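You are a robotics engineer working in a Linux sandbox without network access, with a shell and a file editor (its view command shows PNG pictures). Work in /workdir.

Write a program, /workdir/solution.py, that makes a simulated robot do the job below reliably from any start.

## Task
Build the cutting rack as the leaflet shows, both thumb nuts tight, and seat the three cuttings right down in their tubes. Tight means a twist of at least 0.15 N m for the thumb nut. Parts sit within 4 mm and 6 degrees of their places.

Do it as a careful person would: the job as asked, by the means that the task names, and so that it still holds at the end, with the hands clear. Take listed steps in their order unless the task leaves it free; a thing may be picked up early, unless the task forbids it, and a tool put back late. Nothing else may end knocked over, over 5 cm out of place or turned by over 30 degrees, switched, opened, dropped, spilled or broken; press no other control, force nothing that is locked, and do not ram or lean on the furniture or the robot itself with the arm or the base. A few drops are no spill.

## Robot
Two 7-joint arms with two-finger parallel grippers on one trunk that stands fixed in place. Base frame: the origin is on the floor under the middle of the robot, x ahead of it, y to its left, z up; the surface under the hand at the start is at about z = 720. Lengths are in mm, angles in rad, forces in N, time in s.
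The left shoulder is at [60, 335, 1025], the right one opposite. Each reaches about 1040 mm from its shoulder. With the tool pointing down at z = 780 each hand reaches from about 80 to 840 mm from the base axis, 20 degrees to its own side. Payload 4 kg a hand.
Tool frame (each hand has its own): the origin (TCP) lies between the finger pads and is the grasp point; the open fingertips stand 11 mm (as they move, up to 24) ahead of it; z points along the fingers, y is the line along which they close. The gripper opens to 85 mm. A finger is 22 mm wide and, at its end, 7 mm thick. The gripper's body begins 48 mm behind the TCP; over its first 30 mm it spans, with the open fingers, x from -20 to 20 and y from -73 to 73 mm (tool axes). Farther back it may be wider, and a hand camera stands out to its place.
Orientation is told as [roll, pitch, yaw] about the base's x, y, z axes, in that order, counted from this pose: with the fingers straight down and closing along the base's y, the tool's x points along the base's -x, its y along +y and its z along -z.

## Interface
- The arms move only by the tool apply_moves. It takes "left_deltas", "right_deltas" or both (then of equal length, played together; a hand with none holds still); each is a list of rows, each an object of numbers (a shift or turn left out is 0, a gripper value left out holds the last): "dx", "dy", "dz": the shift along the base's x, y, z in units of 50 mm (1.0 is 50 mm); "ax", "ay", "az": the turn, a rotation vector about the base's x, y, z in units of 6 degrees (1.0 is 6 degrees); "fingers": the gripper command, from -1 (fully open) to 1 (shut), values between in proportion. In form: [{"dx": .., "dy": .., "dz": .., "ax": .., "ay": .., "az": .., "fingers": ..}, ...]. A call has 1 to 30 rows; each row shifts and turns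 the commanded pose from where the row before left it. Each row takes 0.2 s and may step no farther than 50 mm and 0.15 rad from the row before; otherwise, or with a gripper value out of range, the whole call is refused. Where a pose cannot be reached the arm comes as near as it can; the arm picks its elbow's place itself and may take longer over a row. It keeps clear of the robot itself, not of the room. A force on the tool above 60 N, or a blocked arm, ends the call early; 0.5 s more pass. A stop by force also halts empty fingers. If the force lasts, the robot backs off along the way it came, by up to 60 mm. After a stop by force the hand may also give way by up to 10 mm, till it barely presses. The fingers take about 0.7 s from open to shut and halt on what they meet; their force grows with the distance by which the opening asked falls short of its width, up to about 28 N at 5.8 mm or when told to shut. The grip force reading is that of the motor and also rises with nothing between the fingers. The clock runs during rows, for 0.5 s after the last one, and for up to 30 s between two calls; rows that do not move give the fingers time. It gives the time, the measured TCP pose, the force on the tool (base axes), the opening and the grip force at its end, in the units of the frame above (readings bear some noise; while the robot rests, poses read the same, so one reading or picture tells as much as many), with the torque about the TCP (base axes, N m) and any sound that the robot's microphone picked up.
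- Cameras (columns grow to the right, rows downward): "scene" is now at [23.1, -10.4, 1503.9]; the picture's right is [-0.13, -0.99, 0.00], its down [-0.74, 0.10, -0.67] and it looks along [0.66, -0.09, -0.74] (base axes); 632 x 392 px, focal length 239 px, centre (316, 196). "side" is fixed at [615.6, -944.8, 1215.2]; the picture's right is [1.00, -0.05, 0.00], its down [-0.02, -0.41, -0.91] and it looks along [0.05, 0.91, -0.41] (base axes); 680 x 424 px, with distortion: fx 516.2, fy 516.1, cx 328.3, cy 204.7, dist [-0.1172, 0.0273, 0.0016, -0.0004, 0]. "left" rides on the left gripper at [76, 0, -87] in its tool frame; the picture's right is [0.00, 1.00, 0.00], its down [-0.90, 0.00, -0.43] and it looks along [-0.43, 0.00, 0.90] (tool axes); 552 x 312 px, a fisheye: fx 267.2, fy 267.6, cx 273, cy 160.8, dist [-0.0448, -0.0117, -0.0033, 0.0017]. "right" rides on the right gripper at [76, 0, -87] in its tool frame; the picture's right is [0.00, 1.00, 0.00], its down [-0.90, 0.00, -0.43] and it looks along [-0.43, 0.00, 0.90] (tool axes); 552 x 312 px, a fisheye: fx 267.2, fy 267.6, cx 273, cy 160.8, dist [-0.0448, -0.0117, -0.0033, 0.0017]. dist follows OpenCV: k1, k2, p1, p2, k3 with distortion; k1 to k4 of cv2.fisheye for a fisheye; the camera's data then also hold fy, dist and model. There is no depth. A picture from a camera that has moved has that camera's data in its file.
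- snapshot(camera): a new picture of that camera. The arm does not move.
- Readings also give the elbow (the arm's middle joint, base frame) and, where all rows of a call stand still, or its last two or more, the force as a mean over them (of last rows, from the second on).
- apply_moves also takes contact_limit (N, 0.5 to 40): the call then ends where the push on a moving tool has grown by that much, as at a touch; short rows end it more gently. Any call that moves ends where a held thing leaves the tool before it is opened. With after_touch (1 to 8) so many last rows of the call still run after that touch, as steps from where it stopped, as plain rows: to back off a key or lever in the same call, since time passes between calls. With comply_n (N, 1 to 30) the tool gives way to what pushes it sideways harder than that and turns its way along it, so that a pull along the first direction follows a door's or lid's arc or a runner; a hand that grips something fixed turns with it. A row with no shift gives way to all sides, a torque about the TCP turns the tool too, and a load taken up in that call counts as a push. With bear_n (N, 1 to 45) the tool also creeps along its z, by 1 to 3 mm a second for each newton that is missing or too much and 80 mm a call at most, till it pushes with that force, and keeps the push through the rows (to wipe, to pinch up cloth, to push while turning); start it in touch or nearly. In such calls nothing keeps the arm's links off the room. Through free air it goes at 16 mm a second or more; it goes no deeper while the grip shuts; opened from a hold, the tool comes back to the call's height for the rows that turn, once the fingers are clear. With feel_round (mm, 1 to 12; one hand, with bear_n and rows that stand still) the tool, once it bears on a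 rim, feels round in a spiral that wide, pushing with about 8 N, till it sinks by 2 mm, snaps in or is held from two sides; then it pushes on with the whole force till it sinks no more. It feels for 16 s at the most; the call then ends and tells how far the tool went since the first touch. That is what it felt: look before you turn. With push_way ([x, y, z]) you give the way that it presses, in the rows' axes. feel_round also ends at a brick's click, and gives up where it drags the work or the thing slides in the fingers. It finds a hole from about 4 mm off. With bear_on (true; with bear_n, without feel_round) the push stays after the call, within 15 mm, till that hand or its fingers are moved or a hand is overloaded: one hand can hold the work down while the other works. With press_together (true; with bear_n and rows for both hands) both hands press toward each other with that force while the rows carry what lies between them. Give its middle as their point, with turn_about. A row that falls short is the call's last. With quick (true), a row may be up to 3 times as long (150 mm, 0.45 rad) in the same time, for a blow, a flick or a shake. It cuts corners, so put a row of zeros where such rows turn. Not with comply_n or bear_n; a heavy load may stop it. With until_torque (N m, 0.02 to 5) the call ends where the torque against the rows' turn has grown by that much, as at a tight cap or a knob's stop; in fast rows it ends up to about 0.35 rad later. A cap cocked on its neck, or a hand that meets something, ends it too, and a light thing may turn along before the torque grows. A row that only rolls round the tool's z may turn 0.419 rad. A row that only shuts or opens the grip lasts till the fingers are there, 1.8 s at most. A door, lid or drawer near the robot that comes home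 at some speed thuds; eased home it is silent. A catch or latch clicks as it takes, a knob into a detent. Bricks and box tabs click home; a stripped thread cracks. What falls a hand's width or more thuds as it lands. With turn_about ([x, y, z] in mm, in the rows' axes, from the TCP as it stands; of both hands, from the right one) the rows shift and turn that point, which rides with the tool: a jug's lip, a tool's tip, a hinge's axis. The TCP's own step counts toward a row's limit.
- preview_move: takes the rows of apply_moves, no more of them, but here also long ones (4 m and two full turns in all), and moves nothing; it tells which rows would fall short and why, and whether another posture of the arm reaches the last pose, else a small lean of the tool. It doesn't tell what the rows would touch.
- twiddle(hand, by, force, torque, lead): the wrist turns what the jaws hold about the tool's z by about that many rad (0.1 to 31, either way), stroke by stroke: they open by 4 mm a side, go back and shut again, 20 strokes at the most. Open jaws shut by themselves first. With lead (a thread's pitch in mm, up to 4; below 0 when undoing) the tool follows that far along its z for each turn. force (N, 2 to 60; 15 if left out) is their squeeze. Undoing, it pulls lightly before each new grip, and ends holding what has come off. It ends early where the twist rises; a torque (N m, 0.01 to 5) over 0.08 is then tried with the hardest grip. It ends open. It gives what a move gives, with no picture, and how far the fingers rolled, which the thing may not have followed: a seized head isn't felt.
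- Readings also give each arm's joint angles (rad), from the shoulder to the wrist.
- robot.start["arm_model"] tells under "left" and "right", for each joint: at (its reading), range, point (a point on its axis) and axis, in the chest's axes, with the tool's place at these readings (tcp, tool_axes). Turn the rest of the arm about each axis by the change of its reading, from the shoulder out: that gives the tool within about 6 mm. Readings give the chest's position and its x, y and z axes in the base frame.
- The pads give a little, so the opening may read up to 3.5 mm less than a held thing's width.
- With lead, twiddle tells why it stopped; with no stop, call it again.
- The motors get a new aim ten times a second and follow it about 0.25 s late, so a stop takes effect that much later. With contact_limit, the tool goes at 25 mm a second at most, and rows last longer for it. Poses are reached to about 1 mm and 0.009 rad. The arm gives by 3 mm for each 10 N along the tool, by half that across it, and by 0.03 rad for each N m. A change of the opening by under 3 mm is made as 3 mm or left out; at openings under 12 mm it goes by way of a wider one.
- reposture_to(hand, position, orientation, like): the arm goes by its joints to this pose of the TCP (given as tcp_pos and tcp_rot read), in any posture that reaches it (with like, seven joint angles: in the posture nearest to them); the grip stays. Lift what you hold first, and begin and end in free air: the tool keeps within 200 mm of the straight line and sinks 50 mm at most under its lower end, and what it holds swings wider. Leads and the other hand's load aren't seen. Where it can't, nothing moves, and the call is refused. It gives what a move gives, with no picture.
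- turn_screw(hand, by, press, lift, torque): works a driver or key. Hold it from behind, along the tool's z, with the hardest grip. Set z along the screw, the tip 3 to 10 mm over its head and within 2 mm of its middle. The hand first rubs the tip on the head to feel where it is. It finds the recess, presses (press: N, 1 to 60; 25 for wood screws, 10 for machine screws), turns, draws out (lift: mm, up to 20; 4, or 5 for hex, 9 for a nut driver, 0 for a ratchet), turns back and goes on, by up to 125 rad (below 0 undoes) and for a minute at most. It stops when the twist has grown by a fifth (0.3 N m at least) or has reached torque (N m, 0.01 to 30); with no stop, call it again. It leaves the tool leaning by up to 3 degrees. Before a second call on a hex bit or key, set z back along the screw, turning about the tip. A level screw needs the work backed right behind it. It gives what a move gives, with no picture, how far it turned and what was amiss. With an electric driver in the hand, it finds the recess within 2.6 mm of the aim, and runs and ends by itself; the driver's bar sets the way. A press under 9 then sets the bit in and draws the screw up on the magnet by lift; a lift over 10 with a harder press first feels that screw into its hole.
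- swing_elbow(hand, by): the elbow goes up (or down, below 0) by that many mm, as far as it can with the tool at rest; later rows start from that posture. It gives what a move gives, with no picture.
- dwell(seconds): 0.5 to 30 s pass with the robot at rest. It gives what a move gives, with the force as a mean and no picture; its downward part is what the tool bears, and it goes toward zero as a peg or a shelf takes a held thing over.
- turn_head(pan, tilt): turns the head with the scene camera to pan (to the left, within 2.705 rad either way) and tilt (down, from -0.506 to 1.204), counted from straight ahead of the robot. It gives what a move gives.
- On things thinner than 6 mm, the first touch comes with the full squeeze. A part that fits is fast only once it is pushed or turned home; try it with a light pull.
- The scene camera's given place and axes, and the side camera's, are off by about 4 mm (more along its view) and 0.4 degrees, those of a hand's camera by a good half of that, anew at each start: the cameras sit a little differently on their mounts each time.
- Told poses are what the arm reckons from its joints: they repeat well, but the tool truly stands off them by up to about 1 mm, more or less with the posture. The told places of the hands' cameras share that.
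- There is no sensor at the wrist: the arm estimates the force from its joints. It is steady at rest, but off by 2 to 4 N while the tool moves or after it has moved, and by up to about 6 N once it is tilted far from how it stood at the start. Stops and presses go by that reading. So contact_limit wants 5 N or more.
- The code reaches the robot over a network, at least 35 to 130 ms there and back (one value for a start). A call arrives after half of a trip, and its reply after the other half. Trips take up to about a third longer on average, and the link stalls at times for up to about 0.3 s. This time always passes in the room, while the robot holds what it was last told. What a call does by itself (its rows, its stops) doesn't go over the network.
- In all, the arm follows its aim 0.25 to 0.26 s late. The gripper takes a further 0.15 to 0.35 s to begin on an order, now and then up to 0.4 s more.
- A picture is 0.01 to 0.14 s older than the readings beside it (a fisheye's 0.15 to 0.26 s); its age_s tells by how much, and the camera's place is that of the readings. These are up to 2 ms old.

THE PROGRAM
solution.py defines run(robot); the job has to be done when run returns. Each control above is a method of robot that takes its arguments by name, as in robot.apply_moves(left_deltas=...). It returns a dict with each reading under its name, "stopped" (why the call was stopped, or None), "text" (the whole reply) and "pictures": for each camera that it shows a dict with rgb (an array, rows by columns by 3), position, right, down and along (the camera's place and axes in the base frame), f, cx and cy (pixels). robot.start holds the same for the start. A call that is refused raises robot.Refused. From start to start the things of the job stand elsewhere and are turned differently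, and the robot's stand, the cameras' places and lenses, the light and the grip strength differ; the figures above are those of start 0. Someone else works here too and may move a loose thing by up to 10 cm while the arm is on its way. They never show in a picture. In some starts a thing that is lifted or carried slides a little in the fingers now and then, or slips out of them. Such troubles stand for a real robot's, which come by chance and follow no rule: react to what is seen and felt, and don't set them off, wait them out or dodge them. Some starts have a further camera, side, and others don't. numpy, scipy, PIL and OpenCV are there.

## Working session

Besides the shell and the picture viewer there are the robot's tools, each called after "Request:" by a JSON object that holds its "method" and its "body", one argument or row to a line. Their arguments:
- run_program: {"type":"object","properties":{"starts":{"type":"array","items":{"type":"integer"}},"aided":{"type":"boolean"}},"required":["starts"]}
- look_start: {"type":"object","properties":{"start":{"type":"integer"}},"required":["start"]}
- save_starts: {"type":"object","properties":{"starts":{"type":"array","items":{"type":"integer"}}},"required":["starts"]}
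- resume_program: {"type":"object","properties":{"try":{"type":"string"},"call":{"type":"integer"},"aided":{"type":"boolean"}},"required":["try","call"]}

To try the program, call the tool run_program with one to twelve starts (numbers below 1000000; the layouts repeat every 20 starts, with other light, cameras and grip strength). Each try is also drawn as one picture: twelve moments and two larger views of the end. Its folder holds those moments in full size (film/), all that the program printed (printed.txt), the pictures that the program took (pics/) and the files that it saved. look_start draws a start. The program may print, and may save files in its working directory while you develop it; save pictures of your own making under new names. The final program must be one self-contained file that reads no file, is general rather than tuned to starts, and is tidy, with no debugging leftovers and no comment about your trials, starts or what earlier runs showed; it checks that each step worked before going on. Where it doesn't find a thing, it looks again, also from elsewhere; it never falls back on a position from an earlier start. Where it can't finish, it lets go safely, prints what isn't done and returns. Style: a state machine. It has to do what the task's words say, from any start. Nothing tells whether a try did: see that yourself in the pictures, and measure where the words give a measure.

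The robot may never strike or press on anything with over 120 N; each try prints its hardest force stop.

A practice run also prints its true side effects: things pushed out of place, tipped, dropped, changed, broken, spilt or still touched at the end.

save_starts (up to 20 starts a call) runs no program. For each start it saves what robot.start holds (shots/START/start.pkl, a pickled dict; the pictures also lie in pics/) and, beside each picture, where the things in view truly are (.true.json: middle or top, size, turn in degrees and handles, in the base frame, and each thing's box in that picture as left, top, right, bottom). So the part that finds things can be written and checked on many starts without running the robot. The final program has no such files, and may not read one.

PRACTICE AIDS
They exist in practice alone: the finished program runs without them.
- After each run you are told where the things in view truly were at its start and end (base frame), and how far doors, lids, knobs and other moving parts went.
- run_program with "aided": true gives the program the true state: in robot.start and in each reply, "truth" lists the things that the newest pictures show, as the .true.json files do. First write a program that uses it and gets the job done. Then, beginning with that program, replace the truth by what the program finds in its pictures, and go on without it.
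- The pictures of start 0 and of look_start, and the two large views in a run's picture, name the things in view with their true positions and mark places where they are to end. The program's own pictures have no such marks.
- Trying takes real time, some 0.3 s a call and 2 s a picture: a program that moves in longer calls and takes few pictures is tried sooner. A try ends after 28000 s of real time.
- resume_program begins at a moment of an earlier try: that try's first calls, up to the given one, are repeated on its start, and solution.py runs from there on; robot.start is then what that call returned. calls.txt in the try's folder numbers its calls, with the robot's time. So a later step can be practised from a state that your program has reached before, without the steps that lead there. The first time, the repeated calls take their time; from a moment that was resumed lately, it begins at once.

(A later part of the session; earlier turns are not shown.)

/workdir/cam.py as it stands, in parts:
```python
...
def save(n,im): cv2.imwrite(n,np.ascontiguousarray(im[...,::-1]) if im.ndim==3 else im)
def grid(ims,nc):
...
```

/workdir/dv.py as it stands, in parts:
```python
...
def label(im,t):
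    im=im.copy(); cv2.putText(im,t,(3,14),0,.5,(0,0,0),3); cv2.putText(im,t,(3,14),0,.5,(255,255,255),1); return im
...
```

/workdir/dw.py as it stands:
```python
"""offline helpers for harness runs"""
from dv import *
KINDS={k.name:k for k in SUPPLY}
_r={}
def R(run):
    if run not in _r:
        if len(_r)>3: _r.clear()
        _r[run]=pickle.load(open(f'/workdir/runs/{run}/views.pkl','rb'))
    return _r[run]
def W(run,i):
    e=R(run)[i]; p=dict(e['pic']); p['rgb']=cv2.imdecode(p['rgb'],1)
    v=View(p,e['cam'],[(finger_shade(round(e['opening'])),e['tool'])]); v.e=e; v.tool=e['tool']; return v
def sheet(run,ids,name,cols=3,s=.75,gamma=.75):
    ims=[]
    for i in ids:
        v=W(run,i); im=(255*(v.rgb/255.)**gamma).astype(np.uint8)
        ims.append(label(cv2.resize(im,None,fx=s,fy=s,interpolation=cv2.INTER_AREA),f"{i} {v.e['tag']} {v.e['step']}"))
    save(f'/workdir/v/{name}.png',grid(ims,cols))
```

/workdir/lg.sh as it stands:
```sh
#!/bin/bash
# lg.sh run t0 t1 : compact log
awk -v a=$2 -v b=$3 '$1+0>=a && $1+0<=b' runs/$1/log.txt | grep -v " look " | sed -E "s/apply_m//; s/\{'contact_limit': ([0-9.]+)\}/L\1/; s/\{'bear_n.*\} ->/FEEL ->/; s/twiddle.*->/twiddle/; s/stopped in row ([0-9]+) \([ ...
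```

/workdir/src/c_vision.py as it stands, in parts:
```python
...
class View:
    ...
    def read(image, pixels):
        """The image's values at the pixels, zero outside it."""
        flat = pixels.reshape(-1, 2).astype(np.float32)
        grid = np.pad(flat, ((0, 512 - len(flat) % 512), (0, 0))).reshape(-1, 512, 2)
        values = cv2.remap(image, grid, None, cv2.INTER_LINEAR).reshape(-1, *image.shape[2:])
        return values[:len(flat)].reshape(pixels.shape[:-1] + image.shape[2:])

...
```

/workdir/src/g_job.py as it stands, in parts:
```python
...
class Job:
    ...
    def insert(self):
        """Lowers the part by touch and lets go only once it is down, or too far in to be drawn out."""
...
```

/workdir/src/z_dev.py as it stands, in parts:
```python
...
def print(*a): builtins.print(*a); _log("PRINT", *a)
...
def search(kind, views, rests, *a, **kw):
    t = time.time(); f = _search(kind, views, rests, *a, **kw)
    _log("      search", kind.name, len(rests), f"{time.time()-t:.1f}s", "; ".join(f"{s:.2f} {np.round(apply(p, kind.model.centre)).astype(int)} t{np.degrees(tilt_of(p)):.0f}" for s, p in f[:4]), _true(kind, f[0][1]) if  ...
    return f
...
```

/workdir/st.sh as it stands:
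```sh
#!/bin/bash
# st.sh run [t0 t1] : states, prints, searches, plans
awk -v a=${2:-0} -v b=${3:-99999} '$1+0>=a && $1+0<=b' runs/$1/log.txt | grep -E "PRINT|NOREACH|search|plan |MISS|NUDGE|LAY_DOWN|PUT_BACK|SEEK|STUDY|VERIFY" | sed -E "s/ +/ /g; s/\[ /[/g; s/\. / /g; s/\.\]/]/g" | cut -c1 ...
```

```bash
cd /workdir; t=$(grep "PLAN_MOVE pink" runs/042_start106/log.txt | head -1 | awk '{print $1}'); W=230 ./lg.sh 042_start106 $t 99999 | grep -v " fit rack" | sed -E 's/\{.*\}//; s/ j\[[^]]*\]//' | head -90 | cut -c1-200
```

```text
 898.7 r 5 -> [658.1 -46. 848.7] f[97 26 1] y-2.86 e[479 -321 1063] w39.6 F [-0.1, -1.2, -3.6] 
 898.7 MISS [-0.2 -0.5 -3.1] [-0.1 0.1 0.2]
 898.7 VERIFY green cutting
 898.7 fit green cutting 0.83 [718.5 -29. 840.1] moved [0.1 0.6 0.6] [0. 0. 0.] tilt 0.1 TRUE [718.0, -28.0, 839.0] err [0.5 -1. 2.6] yaw -92.0 tilt 0
 898.7 fit green cutting 0.84 [718.5 -29. 840.1] moved [0.1 0.6 0.7] [0.1 -0. 0.1] tilt 0.2 TRUE [718.0, -28.0, 839.0] err [0.5 -1. 2.6] yaw -92.0 tilt 0
 898.7 fit green cutting 0.83 [719.3 -28.8 839.6] moved [-0.8 0.7 0.7] [-0.2 -0.3 0. ] tilt 0.2 TRUE [718.0, -28.0, 839.0] err [1.3 -0.8 2.1] yaw -92.0 tilt 0
 898.7 fit green cutting 0.84 [718.7 -28.9 840. ] moved [-1.5 0.5 1.1] [-0.4 -0.4 0.2] tilt 0.1 TRUE [718.0, -28.0, 839.0] err [0.7 -0.9 2.5] yaw -92.0 tilt 0
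 898.7 PLAN_MOVE pink cutting
 900.7 r 5 -> [674.1 -118.7 909.3] f[99 16 -4] y-2.97 e[464 -384 1131] w39.6 F [0.6, -0.2, -3.1] 
 902.2 r 5 -> [696. -211.3 985. ] f[100 3 -7] y-3.11 e[414 -454 1216] w39.6 F [1.0, 0.8, -3.2] 
 903.4 r 3 -> [699.9 -229.1 999.2] f[100 0 -7] y-3.14 e[403 -466 1228] w39.6 F [2.8, -0.9, -3.5] 
 906.9 r repostu 0  -> [700.5 -229.6 1000.6] f[100 0 -7] y-3.14 e[332 -234 1331] w39.6 F [1.
 906.9 plan right 1.39 [596.2 -433.7 791.9] [100. -0. -0.] [702.1 -80.2 852. ] [97. 26. -0.] w 25 goal [718.8 -75.7 839. ] ruled out [0, 0]
 906.9 APPROACH pink cutting
 908.1 r 1 -> [700.2 -230.5 999.5] f[100 0 -7] y-3.14 e[334 -234 1330] w53.6 F [2.0, 0.6, -1.9] 
 909.7 r 5 -> [656.7 -288.2 940.5] f[100 0 -6] y-3.14 e[396 -253 1266] w53.6 F [0.7, -0.1, -3.0] 
 911.7 r 5 -> [614.2 -362.8 867.2] f[100 0 -3] y-3.14 e[458 -227 1115] w53.6 F [0.8, 0.5, -2.8] 
 913.5 r 5 -> [559.7 -427.9 814.2] f[100 0 0] y3.14 e[392 -148 841] w53.6 F [1.7, 0.9, -3.6] 
 914.4 r swing_e 0  -> [560. -427.8 814.2] f[100 -1 0] y3.14 e[398 -151 849] w53.6 F [1.8, -0.6, -3.5] right hand out of reach, approached as far as the arm can: row 1
 914.4 MISS [8.8 5.9 22.3] [-0. -0. -0.2]
 914.4 PRINT pink cutting: the elbow sinks too low
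 914.4 PLAN_MOVE pink cutting
 916.1 r 5 -> [616.6 -369. 870.8] f[100 0 -2] y3.14 e[377 -68 935] w53.6 F [2.4, -1.1, -2.5] 
 917.4 r swing_e 0  -> [616.8 -368.9 871.2] f[100 0 -3] y3.14 e[409 -96 1000] w53.6 F [1.0, -0.8, -2.6] 
 918.9 r 5 -> [657.2 -290.7 942.7] f[100 0 -5] y-3.14 e[332 -25 1125] w53.6 F [1.2, -0.2, -3.7] 
 920.5 r 5 -> [700.4 -229.4 1000. ] f[100 1 -7] y-3.14 e[264 -7 1201] w53.6 F [0.0, 0.0, -2.0] 
 921.2 r 1 -> [700.3 -229.9 999.7] f[100 0 -7] y3.14 e[264 -7 1201] w53.6 F [0.0, 0.0, -2.0] 
 924.7 r repostu 0  -> [699.9 -230.4 999.8] f[100 0 -7] y-3.14 e[333 -233 1330] w53.6 F [1.5
 924.7 plan right 2.00 [596.8 -438.2 792.7] [97. 26. -5.] [702.1 -80.2 852.9] [97. 26. -5.] w 25 goal [718.8 -75.7 839. ] ruled out [1, 0]
 924.7 APPROACH pink cutting
 926.4 r 5 -> [657.7 -292.8 942. ] f[99 8 -8] y-3.06 e[394 -277 1275] w53.6 F [1.6, 1.0, -3.7] 
 928.0 r 5 -> [605.2 -371. 868.6] f[98 16 -7] y-2.98 e[454 -382 1162] w53.6 F [1.0, -0.7, -1.4] 
 929.5 r 5 -> [552.6 -449.4 814.9] f[97 25 -5] y-2.89 e[404 -558 1106] w53.6 F [0.9, 0.9, -3.8] 
 930.5 r 2 -> [552.7 -449.6 795.5] f[97 26 -5] y-2.88 e[395 -576 1089] w53.6 F [1.1, -1.1, -2.8] 
 930.5 fit pink cutting 0.78 [613.2 -432.8 779.1] moved [-0.3 0.9 0.3] [0. 0.7 0. ] tilt 0.7 TRUE [613.0, -432.0, 775.0] err [0.2 -0.8 5.6] yaw -90.0 tilt 0
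 930.5 fit pink cutting 0.78 [613.2 -432.8 779.2] moved [-0.3 0.9 0.3] [0. 0.7 0.4] tilt 0.7 TRUE [613.0, -432.0, 775.0] err [0.2 -0.8 5.7] yaw -90.0 tilt 0
 930.5 PICK pink cutting
 931.5 r 2 -> [563.2 -447. 795.4] f[96 26 -5] y-2.88 e[392 -579 1094] w53.6 F [0.8, -0.8, -2.9] 
 934.7 r 13 L7.0 -> [597.3 -436.9 792.6] f[97 26 -5] y-2.88 e[379 -593 1103] w53.6 F [-0.5, -2.4, -2.9] 
 936.5 r 1 -> [597.1 -436.7 791.9] f[97 26 -5] y-2.89 e[379 -593 1101] w24.8 F [-0.6, -2.0, -2.8] 
 936.5 ALIGN pink cutting
 938.9 r 5 -> [615. -370.9 860.2] f[97 26 -5] y-2.88 e[395 -542 1165] w24.8 F [-0.4, 0.1, -3.3] 
 940.4 r 5 -> [644. -258.7 864.9] f[97 26 -5] y-2.89 e[439 -459 1155] w24.5 F [0.9, -0.7, -1.5] 
 942.0 r 5 -> [673.6 -147.2 901.8] f[97 26 -5] y-2.88 e[446 -371 1187] w24.5 F [-0.4, 0.2, -2.8] 
 943.5 r 5 -> [691.3 -80.7 922.2] f[96 26 -5] y-2.88 e[442 -323 1202] w24.5 F [-0.3, -0.4, -1.2] 
 943.5 fit pink cutting 0.83 [707.5 -76.3 909.2] moved [-0.5 -0.1 0.8] [-1. 2.6 -0. ] tilt 2.6 TRUE [706.0, -76.0, 906.0] err [1.6 -0.3 4.7] yaw -87.0 tilt 2
 943.5 fit pink cutting 0.83 [707.2 -76.4 909.6] moved [-0.8 -0.2 1.2] [-1. 2.4 -0. ] tilt 2.5 TRUE [706.0, -76.0, 906.0] err [1.3 -0.3 5.1] yaw -87.0 tilt 2
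 946.0 r 4 -> [691.6 -79.7 918.8] f[97 26 -1] y-2.88 e[448 -318 1188] w24.5 F [-1.3, 1.4, -2.9] 
 946.0 fit pink cutting 0.82 [708. -75.2 906.8] moved [-0.3 -0.1 0.3] [-0.1 0. -0. ] tilt 0.4 TRUE [707.0, -75.0, 904.0] err [1. -0.2 4.3] yaw -87.0 tilt 0
 946.0 fit pink cutting 0.83 [707.8 -75.3 907. ] moved [-0.5 -0.1 0.5] [-0.1 -0.1 -0. ] tilt 0.4 TRUE [707.0, -75.0, 904.0] err [0.8 -0.3 4.5] yaw -87.0 tilt 0
 947.5 r 3 -> [701.9 -80.1 908.6] f[97 25 0] y-2.89 e[453 -319 1174] w24.5 F [-0.7, 0.7, -4.9] 
 947.5 INSERT pink cutting
 952.4 r 22 L9.0 -> [701.7 -79.8 850.5] f[97 25 1] y-2.90 e[470 -305 1117] w24.5 F [0.8, 0.3, 0.7] 
 952.4 fit pink cutting 0.87 [718.2 -75.2 838.7] moved [-0.1 0.2 -0. ] [0.1 0.2 0.1] tilt 0.4 TRUE [717.0, -75.0, 835.0] err [1.2 -0.2 5.2] yaw -87.0 tilt 1
 952.4 fit pink cutting 0.86 [718.3 -75.2 838.7] moved [-0. 0.2 -0.1] [0.2 0.3 0. ] tilt 0.5 TRUE [717.0, -75.0, 835.0] err [1.3 -0.2 5.2] yaw -87.0 tilt 1
 953.9 r 1 -> [701.7 -79.9 847.6] f[97 25 0] y-2.90 e[470 -306 1116] w45.2 F [1.1, 1.2, -2.6] 
 955.5 r 5 -> [658.2 -91.2 848.1] f[97 25 0] y-2.90 e[472 -306 1108] w45.2 F [0.8, 0.1, -2.5] 
 955.5 VERIFY pink cutting
 955.5 fit pink cutting 0.77 [718.4 -74.7 839.9] moved [0.4 0.2 -0.1] [-0. -0.2 0. ] tilt 0.5 TRUE [718.0, -75.0, 835.0] err [0.4 0.3 6.4] yaw -87.0 tilt 0
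 955.5 fit pink cutting 0.78 [718.9 -74.6 839.7] moved [0.9 0.3 -0.3] [0. -0.4 -0. ] tilt 0.7 TRUE [718.0, -75.0, 835.0] err [0.8 0.4 6.2] yaw -87.0 tilt 0
 955.5 fit pink cutting 0.78 [718.6 -74.7 839.8] moved [0.4 0.5 1. ] [-0.2 -0.1 0. ] tilt 0.4 TRUE [718.0, -75.0, 835.0] err [0.6 0.3 6.3] yaw -87.0 tilt 0
 955.5 fit pink cutting 0.78 [718.9 -74.6 839.7] moved [0.7 0.6 0.9] [-0.3 -0.4 0.1] tilt 0.6 TRUE [718.0, -75.0, 835.0] err [0.9 0.4 6.2] yaw -87.0 tilt 0
 955.5 PLAN_MOVE yellow cutting
 957.5 r 5 -> [676.4 -153.7 914.9] f[99 15 -5] y-3.00 e[445 -354 1193] w45.2 F [0.6, -1.1, -2.8] 
 959.1 r 5 -> [698.9 -230. 1000.4] f[100 1 -7] y-3.13 e[381 -400 1287] w45.2 F [0.9, -0.2, -4.0] 
 960.0 r 2 -> [699. -229.8 1000. ] f[100 1 -7] y-3.13 e[382 -400 1287] w45.2 F [0.9, 0.0, -4.2] 
 962.8 r repostu 0  -> [699.4 -230.2 1000.1] f[100 0 -7] y-3.14 e[332 -234 1331] w45.2 F [0.
 962.8 plan right 1.32 [596.7 -292.1 792.1] [96. -28. -0.] [702. -126.2 852. ] [97. 26. -0.] w 25 goal [718.7 -121.7 839. ] ruled out [0, 0]
 962.8 APPROACH yellow cutting
 963.8 r 1 -> [699.4 -230.3 1000.3] f[100 0 -7] y-3.14 e[332 -235 1331] w53.3 F [0.6, -0.4, -4.0] 
 965.4 r 5 -> [646.4 -248. 924.9] f[99 -10 -6] y3.04 e[385 -189 1252] w53.3 F [1.6, -0.1, -3.2] 
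 967.1 r 5 -> [579.3 -270.2 850. ] f[97 -23 -2] y2.91 e[396 -101 1132] w53.3 F [1.8, 1.6, -2.6] 
 968.6 r 5 -> [553.2 -279.7 792.1] f[96 -28 0] y2.86 e[363 -38 1045] w53.3 F [2.6, 0.0, -4.3] 
 968.6 fit yellow cutting 0.83 [613.6 -295.5 779.4] moved [0.2 1.4 0.4] [0.2 0.1 -0.2] tilt 0.3 TRUE [615.0, -295.0, 780.0] err [-1.4 -0.5 0.9] yaw -90.0 tilt 0
 968.6 fit yellow cutting 0.83 [613.5 -295.4 779.4] moved [0.2 1.5 0.4] [0.4 0.1 -1.6] tilt 0.5 TRUE [615.0, -295.0, 780.0] err [-1.5 -0.5 0.9] yaw -90.0 tilt 0
 968.6 PICK yellow cutting
 969.7 r 2 -> [563.8 -280.9 793. ] f[96 -28 0] y2.86 e[366 -42 1050] w53.3 F [2.1, -1.2, -4.9] 
 972.9 r 13 L7.0 -> [597.6 -290.1 792.7] f[96 -28 -1] y2.86 e[379 -58 1063] w53.3 F [0.7, -0.4, -3.4] 
 974.7 r 1 -> [597.7 -290.4 792.7] f[96 -28 -1] y2.86 e[379 -58 1063] w25.2 F [0.4, -0.1, -3.5] 
 974.7 ALIGN yellow cutting
 976.3 r 5 -> [628.7 -240.8 842.7] f[99 -12 -5] y3.02 e[366 -64 1137] w25.2 F [1.7, -0.5, -3.0] 
 977.9 r 5 -> [680.8 -159.1 906. ] f[99 15 -4] y-2.99 e[349 -85 1208] w25.2 F [1.2, 0.7, -2.9] 
 979.2 r 4 -> [701.8 -125.6 919.7] f[97 26 0] y-2.88 e[354 -90 1207] w25.2 F [0.1, -1.1, -4.0] 
 979.2 fit yellow cutting 0.80 [719.4 -121.1 911.9] moved [0.9 0. 5.2] [-1.7 -0.6 0.1] tilt 1.8 TRUE [720.0, -120.0, 914.0] err [-0.6 -1. -0.6] yaw -69.0 tilt 2
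 979.2 fit yellow cutting 0.81 [718.9 -121.2 912.4] moved [0.3 -0. 5.7] [-1.8 -0.8 0.1] tilt 2.0 TRUE [720.0, -120.0, 914.0] err [-1.2 -1.1 -0.1] yaw -69.0 tilt 2
 980.7 r 3 -> [700.2 -126.9 904.8] f[97 26 0] y-2.91 e[362 -91 1195] w25.2 F [-0.5, 0.8, -2.3] 
 980.7 INSERT yellow cutting
 985.6 r 22 L9.0 -> [702.6 -126.2 850.4] f[97 26 1] y-2.91 e[383 -85 1136] w24.5 F [-1.2, -1.2, 5.3] 
1002.4 r 2 FEEL -> [702.3 -124.1 850.4] f[97 23 1] y-2.94 e[383 -86 1140] w24.5 F [1.6, -4.2, 4.2] WENT: [-0.2, 2.0, 0.0]
1003.7 r 4 L9.0 -> [702.2 -125.3 850. ] f[96 28 2] y-2.88 e[389 -93 1136] w24.5 F [1.2, -0.7, 10.2] 
```

```bash
cd /workdir && W=260 ./lg.sh 042_start106 1003 1030 | sed -E 's/\{.*\}//; s/ j\[[^]]*\]//' | head -40 | cut -c1-220; echo; t=$(grep "INSERT yellow" runs/042_start100/log.txt | head -1 | awk '{print $1}');  W=260 ./lg.sh 042_start100 $t 9999 | sed -E 's/\{.*\}//; s/ j\[[^]]*\]//' | head -26 | cut -c1-220
```

```text
1003.7 r 4 L9.0 -> [702.2 -125.3 850. ] f[96 28 2] y-2.88 e[389 -93 1136] w24.5 F [1.2, -0.7, 10.2] 
1003.7 fit yellow cutting 0.70 [719.2 -120.3 842.9] moved [-0.5 -0.2 0.5] [0.3 0.4 -0. ] tilt 0.8 TRUE [721.0, -119.0, 844.0] err [-1.8 -1.3 0.4] yaw -64.0 tilt 2
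1003.7 fit yellow cutting 0.64 [713. -122.2 846.5] moved [-6.7 -2.1 4. ] [-0.3 4.4 0. ] tilt 3.3 TRUE [721.0, -119.0, 844.0] err [-7.9 -3.2 4. ] yaw -64.0 tilt 2
1005.6 r 1 -> [702.1 -125.4 849.5] f[96 28 2] y-2.88 e[390 -93 1135] w53.3 F [1.5, 0.5, -4.2] 
1007.0 r 4 -> [660. -130.8 854.2] f[96 29 3] y-2.87 e[387 -87 1130] w52.4 F [3.5, 6.3, 17.6] 
1007.0 MISS [1.1 7.2 5.4] [-0.1 -0.6 0.7]
1007.9 r 2 -> [658.9 -135.4 852.5] f[96 29 3] y-2.87 e[390 -90 1126] w52.4 F [2.2, 9.0, 23.6] 
1007.9 MISS [-0. 2.6 3.7] [0.2 -0.6 0.6]
1007.9 VERIFY yellow cutting
1007.9 fit rack 0.31 [721. -75.1 752.9] moved [2.2 0.6 0.9] [-0.1 0. 0.1] tilt 0.1 
1007.9 fit yellow cutting 0.35 [720.2 -122.9 842.4] moved [1.5 -1.2 3.4] [1.2 0.8 -0. ] tilt 1.4 TRUE [681.0, -123.0, 845.0] err [39.2 0.1 -1.1] yaw -65.0 tilt 21
1007.9 fit yellow cutting 0.54 [726.1 -107.7 843.1] moved [7.4 14. 4.1] [-0.1 7.2 -0.4] tilt 7.2 TRUE [681.0, -123.0, 845.0] err [45.3 15.3 -0.4] yaw -65.0 tilt 21
1007.9 fit yellow cutting 0.48 [716.6 -116.9 840.9] moved [-2.6 3.5 -2. ] [-1.2 0.2 -0.1] tilt 0.9 TRUE [681.0, -123.0, 845.0] err [35.6 6.1 -2.6] yaw -65.0 tilt 21
1007.9 fit yellow cutting 0.43 [717.6 -108.9 847.5] moved [-1.6 11.5 4.5] [2.6 7.8 0.4] tilt 7.7 TRUE [681.0, -123.0, 845.0] err [36.8 14.1 4. ] yaw -65.0 tilt 21
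1007.9 INSPECT 
1009.6 r 1 -> [654.4 -142.8 843.4] f[96 27 0] y-2.89 e[390 -89 1125] w84.8 F [-6.7, -0.6, 16.7] 
1011.2 r 5 -> [627.3 -129.7 863.6] f[97 10 -21] y-3.08 e[325 -77 1232] w85.1 F [1.6, 0.1, -0.9] 
1012.6 r 4 -> [613.8 -122.4 880. ] f[96 0 -29] y3.13 e[282 -78 1278] w85.1 F [0.5, -1.8, -2.2] 
1012.6 MISS [0.1 -1.8 -12. ] [0.8 1.2 -0.2]
1014.7 r 7 -> [629. -30.1 911.8] f[91 0 -41] y3.14 e[223 -81 1322] w85.1 F [0.6, 0.3, -1.5] 
1014.7 fit rack 0.36 [719.4 -75.8 751.3] moved [0.6 -0.1 -0.7] [-0. -0.2 0.4] tilt 0.2 
1014.7 fit upright 0.26 [716.7 -168.9 750.5] moved [-1.9 -3.1 -1.4] [-0.4 -1. 2. ] tilt 1.0 TRUE [651.0, -207.0, 769.0] err [65.2 38.3 13. ] yaw -63.0 tilt 121
1014.7 fit upright 0.43 [712.3 -174. 749.7] moved [-6.4 -8.3 -2.2] [-6.1 3. 1.4] tilt 6.8 TRUE [651.0, -207.0, 769.0] err [62.9 36.4 12. ] yaw -63.0 tilt 121
1014.7 fit upright 0.17 [717.5 16.7 752. ] moved [-1.4 2.4 0.1] [0.3 0.3 -0.4] tilt 0.5 TRUE [572.0, -45.0, 769.0] err [145.7 61.6 14.5] yaw -63.0 tilt 121
1014.7 fit upright 0.30 [730.7 13.1 759.1] moved [11.8 -1.2 7.1] [7.4 -5.4 1.2] tilt 9.2 TRUE [572.0, -45.0, 769.0] err [155.8 54. 21.2] yaw -63.0 tilt 121
1014.7 fit rail 0.24 [718.3 -75.6 808.8] moved [-0.4 0.1 -1.2] [0.5 2. 0.8] tilt 2.1 TRUE [588.0, -139.0, 753.0] err [130.5 63.3 60.8] yaw -64.0 tilt 121
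1014.7 fit rail 0.25 [718.6 -76.7 808. ] moved [-0.2 -1. -2. ] [0.6 2.9 0.9] tilt 2.9 TRUE [588.0, -139.0, 753.0] err [130.9 62.3 60. ] yaw -64.0 tilt 121
1014.7 fit thumb nut 0.03 [719.6 -164.8 820.2] moved [1. 0.9 0.2] [0. 0. -0.] tilt 0.0 TRUE [617.0, -224.0, 746.0] err [102.6 59.2 81.7] yaw -38.0 tilt 121
1014.7 fit thumb nut 0.03 [715.9 -162.6 808.8] moved [-2.8 3.1 -11.2] [0. -0.4 -0.1] tilt 0.4 TRUE [617.0, -224.0, 746.0] err [98.8 61.4 70.3] yaw -38.0 tilt 121
1014.7 fit thumb nut 0.08 [721.3 14.8 820.6] moved [2.4 0.5 0.6] [0. 0.1 0. ] tilt 0.1 TRUE [538.0, -62.0, 747.0] err [183.3 76.8 81.1] yaw -37.0 tilt 121
1014.7 fit thumb nut 0.08 [720.1 12.9 822.4] moved [1.2 -1.4 2.4] [0.4 1.4 -0. ] tilt 1.5 TRUE [538.0, -62.0, 747.0] err [182.2 74.9 82.9] yaw -37.0 tilt 121
1014.7 fit tube 0.13 [717.8 -29. 746.7] moved [-1.1 0.7 -0.3] [0.2 0.1 -0. ] tilt 0.2 TRUE [687.0, -41.0, 764.0] err [30.9 11.8 28.7] yaw -72.0 tilt 90
1014.7 fit tube 0.24 [712. -26.8 740.6] moved [-6.9 2.9 -6.3] [6.7 2.4 0.5] tilt 7.1 TRUE [687.0, -41.0, 764.0] err [26.9 8.9 22.3] yaw -72.0 tilt 90
1014.7 fit tube 0.14 [716.8 -76.6 743.7] moved [-1.9 -0.9 -3.3] [0.4 -0.7 0. ] tilt 0.8 TRUE [687.0, -41.0, 764.0] err [29.2 -35.9 25.7] yaw -72.0 tilt 90
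1014.7 fit tube 0.18 [719. -77.1 741.8] moved [0.2 -1.4 -5.2] [-2.3 -2.3 -0.1] tilt 3.3 TRUE [687.0, -41.0, 764.0] err [30.1 -34.2 23.7] yaw -72.0 tilt 90
1014.7 fit tube 0.14 [718.9 -121.7 746.6] moved [0.2 0.1 -0.4] [0.2 -0. 0. ] tilt 0.2 TRUE [658.0, -146.0, 765.0] err [60.9 24.2 27.6] yaw -74.0 tilt 98
1014.7 fit tube 0.23 [719.1 -123. 749.5] moved [0.3 -1.3 2.6] [1.4 -4.4 0.1] tilt 4.6 TRUE [658.0, -146.0, 765.0] err [57.6 21.9 30.4] yaw -74.0 tilt 98
1014.7 fit green cutting 0.02 [718.6 -29.4 838.8] moved [-0.3 0.4 -0.2] [-0.1 0.1 -0. ] tilt 0.2 TRUE [559.0, -106.0, 745.0] err [159.6 76.6 95.3] yaw -26.0 tilt 99
1014.7 fit green cutting 0.07 [715.7 -30.4 835.1] moved [-3.1 -0.6 -3.8] [-0.5 0.7 -0.1] tilt 0.8 TRUE [559.0, -106.0, 745.0] err [156.7 75.7 91.6] yaw -26.0 tilt 99
1014.7 PRINT green cutting: the part no longer sits in its place

 958.4 r 3 -> [700.1 -125.5 906.3] f[96 26 2] y-2.89 e[363 -87 1187] w24.8 F [-0.4, 0.2, 1.8] 
 958.4 INSERT yellow cutting
 963.5 r 22 L9.0 -> [701. -125.9 847.4] f[97 26 3] y-2.90 e[385 -83 1126] w24.8 F [-0.5, 0.6, 6.0] 
 963.5 fit yellow cutting 0.91 [718.4 -121.1 838.9] moved [-0. 0. 0.] [-0.1 0.2 0. ] tilt 0.4 TRUE [720.0, -121.0, 840.0] err [-1.6 -0.1 0.4] yaw -66.0 tilt 0
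 963.5 fit yellow cutting 0.91 [718.5 -121.1 838.9] moved [-0. 0. 0.] [-0.1 0.2 0. ] tilt 0.3 TRUE [720.0, -121.0, 840.0] err [-1.5 -0.1 0.4] yaw -66.0 tilt 0
 964.8 r 1 -> [700.8 -124.7 844.9] f[96 27 2] y-2.89 e[384 -82 1127] w52.7 F [-0.4, 3.4, 1.9] 
 966.3 r 5 -> [658.1 -138.2 844.7] f[97 26 2] y-2.90 e[384 -78 1118] w53.5 F [1.1, 0.8, 2.2] 
 966.3 VERIFY yellow cutting
 966.3 fit rack 0.71 [715. -75.3 752.9] moved [-4.2 0.1 -0.2] [0. -0.6 0.2] tilt 0.6 
 966.3 fit yellow cutting 0.72 [713.4 -121.8 839.9] moved [-0.7 -0.5 0.1] [-0.3 -1.9 0. ] tilt 2.5 TRUE [715.0, -121.0, 841.0] err [-1.7 -0.8 0.4] yaw -65.0 tilt 3
 966.3 fit yellow cutting 0.73 [712.9 -122. 840.4] moved [-1.3 -0.6 0.5] [-0.3 -2.8 0.5] tilt 3.4 TRUE [715.0, -121.0, 841.0] err [-2.2 -1. 0.9] yaw -65.0 tilt 3
 966.3 fit yellow cutting 0.72 [715.7 -121.1 838.7] moved [-2.7 -0. -0.2] [-0.3 -2.6 0.1] tilt 2.9 TRUE [715.0, -121.0, 841.0] err [0.6 -0.1 -0.8] yaw -65.0 tilt 3
 966.3 fit yellow cutting 0.73 [713.1 -121.9 840.2] moved [-5.3 -0.8 1.3] [-0.8 -2.9 0.6] tilt 3.3 TRUE [715.0, -121.0, 841.0] err [-2. -0.9 0.7] yaw -65.0 tilt 3
 966.3 INSPECT 
 968.0 r 1 -> [658.1 -138.1 844.7] f[97 26 2] y-2.90 e[384 -78 1118] w85.3 F [1.2, 0.8, 2.3] 
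 969.7 r 5 -> [628.5 -125.9 876.5] f[98 10 -18] y-3.06 e[315 -67 1232] w85.3 F [-0.2, 0.7, -0.3] 
 971.0 r 4 -> [613.3 -120.2 892.9] f[96 0 -27] y3.14 e[271 -73 1283] w85.3 F [1.4, 0.5, 0.2] 
 973.1 r 7 -> [629.8 -30.5 913.1] f[91 0 -41] y3.14 e[218 -76 1321] w85.3 F [0.0, -0.3, 0.1] 
 973.1 fit rack 0.69 [716.1 -76.1 754.2] moved [-3. -0.6 1.2] [0.1 -2. 0.4] tilt 2.0 
 973.1 fit upright 0.74 [716.9 -165.5 755.2] moved [0.3 0.6 1.2] [0.5 -1.8 -1.1] tilt 3.9 TRUE [715.0, -166.0, 786.0] err [-0.2 0.2 0.7] yaw -91.0 tilt 4
 973.1 fit upright 0.76 [716.9 -165.5 755.9] moved [0.3 0.5 1.8] [0.4 -2.3 -1.4] tilt 4.4 TRUE [715.0, -166.0, 786.0] err [-0.5 0.2 1.3] yaw -91.0 tilt 4
 973.1 fit upright 0.79 [717.2 13.9 755.2] moved [1.5 -0. 0.8] [-0.4 -1.7 -0.6] tilt 3.7 TRUE [715.0, 14.0, 785.0] err [0.2 0.1 1.6] yaw -91.0 tilt 4
 973.1 fit upright 0.80 [717.5 13.4 755.3] moved [1.8 -0.5 1. ] [-0.3 -2.1 -1.7] tilt 4.2 TRUE [715.0, 14.0, 785.0] err [0.2 -0.4 1.8] yaw -91.0 tilt 4
 973.1 fit rail 0.82 [713.5 -76.6 813.3] moved [-0.6 -0.4 1.1] [-0.2 -1.7 -0.2] tilt 3.7 TRUE [713.0, -76.0, 817.0] err [0.2 -0.6 1.3] yaw -90.0 tilt 4
 973.1 fit rail 0.82 [713.5 -76.6 813.3] moved [-0.6 -0.4 1.1] [-0.2 -1.7 -0.2] tilt 3.7 TRUE [713.0, -76.0, 817.0] err [0.2 -0.6 1.3] yaw -90.0 tilt 4
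 973.1 fit thumb nut 0.79 [712.3 -166.4 822.9] moved [-1.9 -0.2 0.8] [0. -0.6 -0. ] tilt 2.7 TRUE [712.0, -166.0, 829.0] err [-0. -0.4 1.4] yaw -117.0 tilt 4
```

```bash
cd /workdir && python3 - <<'E'
import sys; sys.path.insert(0,'/workdir')
from dw import *
ims=[]
for run in ('042_start106','042_start100'):
    ids=[i for i,e in enumerate(R(run)) if e['step']=='yellow cutting' and e['tag'] in ('insert','verify')][:2]
    for i in ids:
        v=W(run,i); im=(255*(v.rgb/255.)**.75).astype(np.uint8)
        ims.append(label(im,f"{run} {i} {v.e['tag']}"))
save('/workdir/v/yl.png',grid(ims,2))
E
grep -B0 -A3 -h "INSERT yellow" runs/04[12]*/log.txt >/dev/null; for r in runs/041* runs/042*; do python3 - $r <<'E'
import sys,re
L=open(sys.argv[1]+'/log.txt').read().split('\n')
out=[]
for i,l in enumerate(L):
    if re.search(r'VERIFY \w+ cutting',l):
        ms=[x for x in L[i-6:i] if 'apply_m' in x and 'contact' not in x and 'bear' not in x]
        g=lambda x: re.search(r'-> \[(.*?)\] f\[(.*?)\].* w([\d.]+) F (\[.*?\])',x).groups()
        a=[g(x) for x in ms]; k=next(j for j,x in enumerate(ms) if 'apply_m 1 ' in x)
        out.append(f"{l.split()[2][0]} z{a[k][0].split()[2]} w{a[k][2]} F{a[k][3]}>{a[-1][3]}".replace(', ',' '))
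print(sys.argv[1][5:],' | '.join(out))
E
done
```

```text
041_start20 g z851. w45.1 F[1.3 -1.5 1.2]>[2.9 -1.0 3.4] | p z850.4 w45.1 F[1.4 -3.3 1.2]>[1.9 -2.6 2.3] | y z847.5 w44.2 F[2.8 -2.1 1.9]>[4.0 -1.3 2.1]
041_start25 g z849.4 w53.6 F[2.6 1.9 0.9]>[3.3 1.9 1.7] | p z847.1 w34.4 F[2.8 2.1 2.2]>[3.8 2.2 0.1] | y z847. w54.0 F[2.8 0.9 2.6]>[4.4 2.4 0.2]
041_start26 g z851.7 w52.8 F[-4.9 4.5 0.5]>[-4.4 6.1 1.1] | p z850.5 w44.9 F[-4.5 5.1 -0.3]>[-3.4 5.1 0.0] | y z846.6 w52.8 F[-3.8 5.0 0.7]>[-4.3 4.5 0.8]
041_start28 g z849. w45.2 F[3.3 -0.3 1.3]>[2.6 0.7 0.8] | p z850.1 w45.5 F[3.3 0.1 1.1]>[3.0 0.4 0.8] | y z850.3 w40.3 F[-4.9 2.0 -1.3]>[-4.3 1.1 -2.0]
042_start100 g z848.7 w44.3 F[-0.3 0.2 3.3]>[-0.5 -0.5 1.6] | p z852.2 w45.6 F[0.2 0.6 2.7]>[0.9 0.8 1.5] | y z844.9 w52.7 F[-0.4 3.4 1.9]>[1.1 0.8 2.2]
042_start101 g z851.1 w44.3 F[-0.8 -1.3 2.2]>[0.6 -0.5 2.4] | p z849.4 w44.3 F[-0.7 -1.8 1.6]>[-0.9 -1.7 1.7] | y z850.2 w53.5 F[-0.9 0.1 2.6]>[0.2 -0.7 2.1]
042_start102 g z851.3 w53.2 F[0.4 3.4 0.8]>[3.2 3.3 -0.2] | p z849.2 w45.2 F[1.8 3.1 -0.2]>[1.7 2.6 -1.1] | y z848.8 w52.8 F[0.3 2.0 0.9]>[2.1 2.6 0.6]
042_start103 g z848.4 w45.1 F[-2.6 -2.4 2.0]>[-2.3 -2.0 2.7] | p z850.1 w45.1 F[-1.7 -2.1 0.9]>[-2.3 -1.6 1.7] | y z848.6 w53.7 F[-1.5 -2.1 0.6]>[-0.8 -1.6 0.0]
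042_start104 g z850.8 w53.2 F[-1.9 -0.6 -1.2]>[-1.5 0.4 -0.5] | p z848.3 w44.0 F[-2.4 -0.4 -0.8]>[-0.7 1.2 0.2] | y z847.6 w53.2 F[-1.5 0.5 -2.6]>[-1.4 0.3 -0.6]
042_start105 g z850.2 w53.2 F[0.0 1.6 0.8]>[1.8 0.1 0.1] | p z850.8 w45.2 F[-0.1 1.4 1.0]>[1.1 1.0 -0.9] | y z848.3 w53.2 F[0.1 1.8 0.6]>[1.3 0.7 0.9]
042_start106 g z852.2 w39.6 F[-0.4 -0.5 -1.8]>[-0.1 -1.2 -3.6] | p z847.6 w45.2 F[1.1 1.2 -2.6]>[0.8 0.1 -2.5] | y z849.5 w53.3 F[1.5 0.5 -4.2]>[2.2 9.0 23.6]
042_start107 g z851.5 w39.2 F[-1.8 -3.9 -0.9]>[-1.5 -2.7 -2.6] | p z850. w44.0 F[-1.7 -1.8 -1.4]>[-0.6 -2.6 -3.5] | y z847.5 w52.8 F[-0.3 -3.4 -1.1]>[-0.9 -1.9 -1.8]
042_start108 g z851.3 w39.6 F[-1.1 -0.9 0.5]>[-0.6 -1.3 -0.1] | p z851.3 w44.3 F[-1.1 -0.9 0.8]>[-1.8 -1.3 0.3] | y z844.6 w44.6 F[0.2 0.0 0.0]>[-0.1 -0.8 -0.4]
042_start109 g z848.5 w52.4 F[0.8 -1.1 -1.4]>[1.7 -2.0 -1.0] | p z852. w45.6 F[1.6 -1.0 -0.1]>[1.8 -1.4 -0.8] | y z845.1 w44.4 F[1.2 -1.5 -0.3]>[2.2 -1.8 -0.3]
042_start110 g z848.5 w53.6 F[0.4 1.6 0.4]>[1.3 0.8 1.2] | p z852.5 w44.4 F[0.6 2.6 1.7]>[0.8 1.6 1.5] | y z849.1 w53.6 F[2.3 0.5 1.4]>[0.8 2.5 1.6]
042_start111 g z850.8 w45.6 F[1.0 1.3 2.8]>[1.1 1.4 2.4] | p z852.5 w44.7 F[0.5 0.2 4.2]>[1.5 1.0 2.9] | y z847.5 w53.1 F[0.1 1.8 4.8]>[1.0 2.2 3.3]
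```

View /workdir/v/yl.png

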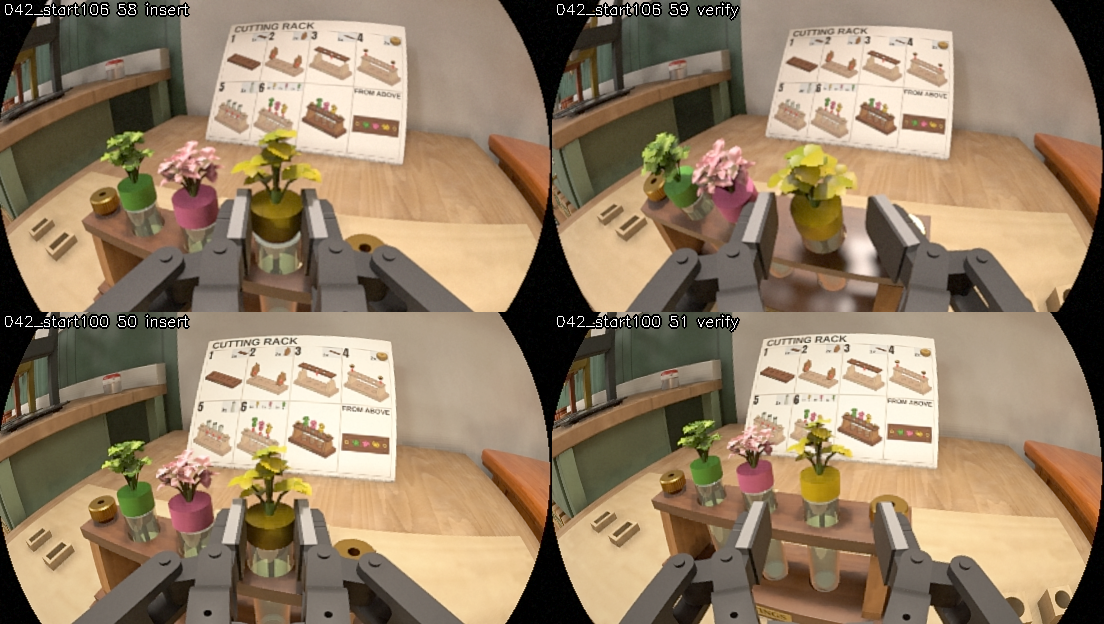

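```bash
cd /workdir && W=200 ./st.sh 042_start111 40 420 | cut -c1-200 | head -30; t=$(grep "arm fell short" runs/042_start111/log.txt | head -1 | awk '{print $1}');  W=300 ./lg.sh 042_start111 $(python3 -c "print($t-12)") $t | sed -E 's/\{.*\}//' | tail -9 | cut -c1-260; grep -B7 -A1 "PRINT.*blocked" runs/042_start111/log.txt | sed -E 's/ +/ /g; s/\{.*\}//' | cut -c1-220 | head -30
```

```text
 57.5 plan right 0.17 [697.1 160.1 794.4] [56 0 -83] [712 -164.9 800.9] [56 -0 -83] w 14 goal [718.7 -164.9 752.1] ruled out [0, 0]
 80.7 VERIFY right upright
 97.3 plan left 0.10 [698 235 795.1] [48 -1 -88] [713.3 15.1 801.5] [48 -0 -88] w 14 goal [718.9 15.1 752.1] ruled out [0, 0]
 112.3 MISS [0.7 8.6 -3.4] [1.6 0.5 0.5]
 113.3 MISS [-0.6 -8.9 4.3] [-1.9 -0.6 -0.1]
 113.3 PRINT left upright: the arm fell short
 114.7 MISS [1.8 -2.6 4.4] [-0.5 -0.5 -0.2]
 114.7 PUT_BACK left upright
 114.7 LAY_DOWN left upright
 117.8 PRINT left upright: the part slipped out of the fingers
 117.8 SEEK left upright
 136.1 search upright 4 17.7s 0.74 [750 174 745] t104; 0.03 [708 225 777] t2; 0.01 [726 19 761] t89 TRUE [750.0, 173.0, 746.0] err [0.4 0.5 -1 ] yaw 16.0 tilt 104
 136.1 STUDY left upright
 169.8 search upright 4 19.9s 0.69 [750 173 747] t105 TRUE [750.0, 173.0, 746.0] err [-0.2 -0.2 0.6] yaw 16.0 tilt 104
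 169.8 NOREACH l [765.7 178.4 758.6] [611.8 -50.5 754.9] left hand would fall short: row 2, 3, 4 (row 2: joint 7 at its end (1 is at the shoulder); short by 22.0 mm and 0.105 rad; another posture of t
 207.1 plan left 1.41 [765.7 178.4 758.6] [15 7 -99] [611.8 -50.5 754.9] [-29 -30 -91] w 50 goal [642.9 -18.4 739 ] ruled out [0, 1]
 219.0 LAY_DOWN left upright
 231.3 plan left 3.29 [631.4 -30.5 752.2] [12 13 -98] [718.9 27.4 770.2] [-0 -99 -17] w 64 goal [718.9 15.1 752.1] ruled out [0, 1]
 268.3 MISS [-1.2 -33.1 -9 ] [0 0 0]
 268.3 PRINT left upright: stopped in row 3 (left hand): the arm was blocked; the commanded pose is now the measured one
 269.3 MISS [15.8 -194.5 -215.8] [7.9 9.1 -90.9]
 269.3 PRINT left upright: stopped in row 2 (left hand): the arm was blocked; the commanded pose is now the measured one
 270.3 MISS [15.5 -195.9 -204.8] [7.9 9.1 -91 ]
 270.3 PRINT left upright: stopped in row 2 (left hand): the arm was blocked; the commanded pose is now the measured one
 288.4 plan right 0.15 [710.6 14.6 800.7] [48 -1 -88] [713.3 15.1 801.5] [48 -0 -88] w 14 goal [718.9 15.1 752.1] ruled out [0, 4]
 310.3 MISS [-0.6 -0.1 -3.7] [0.1 0.5 0.1]
 310.3 VERIFY left upright
 310.3 plan right 2.14 [843.6 -78.4 765.2] [29 20 -94] [713.9 -78.2 831 ] [29 20 -94] w 42.5 goal [718.8 -74.9 810.1] ruled out [0, 0]
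 334.6 MISS [-0.3 0.1 -3.4] [0 0 0]
 334.6 VERIFY rail
 107.4 l 13 L7.0 -> [696.8 235.6 794.9] f[47 0 -88] y-3.13 j[0.1 0.8 -0.2 1.7 0.9 0.3 -1. ] e[368 312 1311] w42.3 F [-0.7, 1.1, -0.1] 
 109.1 l 1 -> [696.8 235.9 795. ] f[47 0 -88] y3.14 j[0.1 0.8 -0.2 1.7 0.9 0.3 -1. ] e[368 314 1311] w14.1 F [-1.1, 1.5, -0.5] 
 109.1 ALIGN left upright
 112.3 l 13 -> [714. 23.7 834.1] f[47 3 -88] y-3.14 j[0.4 0.9 -0.3 1.2 0.8 0.7 -1.1] e[371 194 1274] w16.8 F [-1.4, 8.9, 0.3] 
 112.3 MISS [0.7 8.6 -3.4] [1.6 0.5 0.5]
 113.3 l 2 -> [712.7 6.2 841.8] f[49 -3 -87] y-3.14 j[0.4 0.9 -0.3 1.2 0.8 0.7 -1.1] e[367 197 1280] w14.1 F [-2.1, -0.7, 2.7] 
 113.3 MISS [-0.6 -8.9 4.3] [-1.9 -0.6 -0.1]
 113.3 PRINT left upright: the arm fell short
 113.3 ALIGN left upright
 265.9 l apply_m 2  -> [716.6 26.6 768.2] f[ -2 -97 -26] y1.56 j[-0.3 1.8 -1.5 0.7 0.3 1.1 1.7] e[447 458 921] w63.9 F [-3.0, 1.4, 0.4] stopped in row 2 (left hand): it sank and bears again, or is held from two sides; th
 265.9 look 21 
 265.9 fit upright 0.85 [716.3 14. 751.4] moved [ 0. -1.2 2.2] [-6.4 -0.3 1.2] tilt 0.7 TRUE [717.0, 16.0, 784.0] err [-0.7 -1.6 -1.1] yaw 90.0 tilt 0
 265.9 fit upright 0.85 [716.3 13.9 751.4] moved [ 0. -1.2 2.2] [-6.5 -0.3 1.2] tilt 0.8 TRUE [717.0, 16.0, 784.0] err [-0.7 -1.6 -1.1] yaw 90.0 tilt 0
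 267.3 l apply_m 1 -> [716.7 26.7 768.2] f[ -2 -97 -26] y1.56 j[-0.3 1.8 -1.5 0.7 0.3 1.1 1.7] e[447 458 921] w85.2 F [-2.6, 1.7, -0.3] 
 268.3 l apply_m 5 -> [716.5 37. 770.9] f[ -2 -97 -26] y1.56 j[-0.3 1.8 -1.5 0.7 0.3 1.1 1.7] e[445 465 923] w85.2 F [-3.1, 0.8, -1.2] stopped in row 3 (left hand): the arm was blocked; the commanded pose is now the meas
 268.3 MISS [ -1.2 -33.1 -9. ] [0. 0. 0.]
 268.3 PRINT left upright: stopped in row 3 (left hand): the arm was blocked; the commanded pose is now the measured one
 268.3 PLAN_MOVE left upright
 269.3 l apply_m 5 -> [715.8 35.5 784.2] f[ -2 -97 -26] y1.56 j[-0.3 1.8 -1.5 0.7 0.3 1.1 1.7] e[446 469 930] w85.2 F [-3.2, 0.1, -2.4] stopped in row 2 (left hand): the arm was blocked; the commanded pose is now the mea
 269.3 MISS [ 15.8 -194.5 -215.8] [ 7.9 9.1 -90.9]
 269.3 PRINT left upright: stopped in row 2 (left hand): the arm was blocked; the commanded pose is now the measured one
 269.3 PLAN_MOVE left upright
 270.3 l apply_m 5 -> [715.5 34.1 795.2] f[ -2 -97 -26] y1.56 j[-0.3 1.8 -1.5 0.8 0.3 1.1 1.7] e[447 471 937] w85.2 F [-1.9, 0.9, -0.6] stopped in row 2 (left hand): the arm was blocked; the commanded pose is now the mea
 270.3 MISS [ 15.5 -195.9 -204.8] [ 7.9 9.1 -91. ]
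 270.3 PRINT left upright: stopped in row 2 (left hand): the arm was blocked; the commanded pose is now the measured one
 270.3 PLAN_MOVE left upright
```

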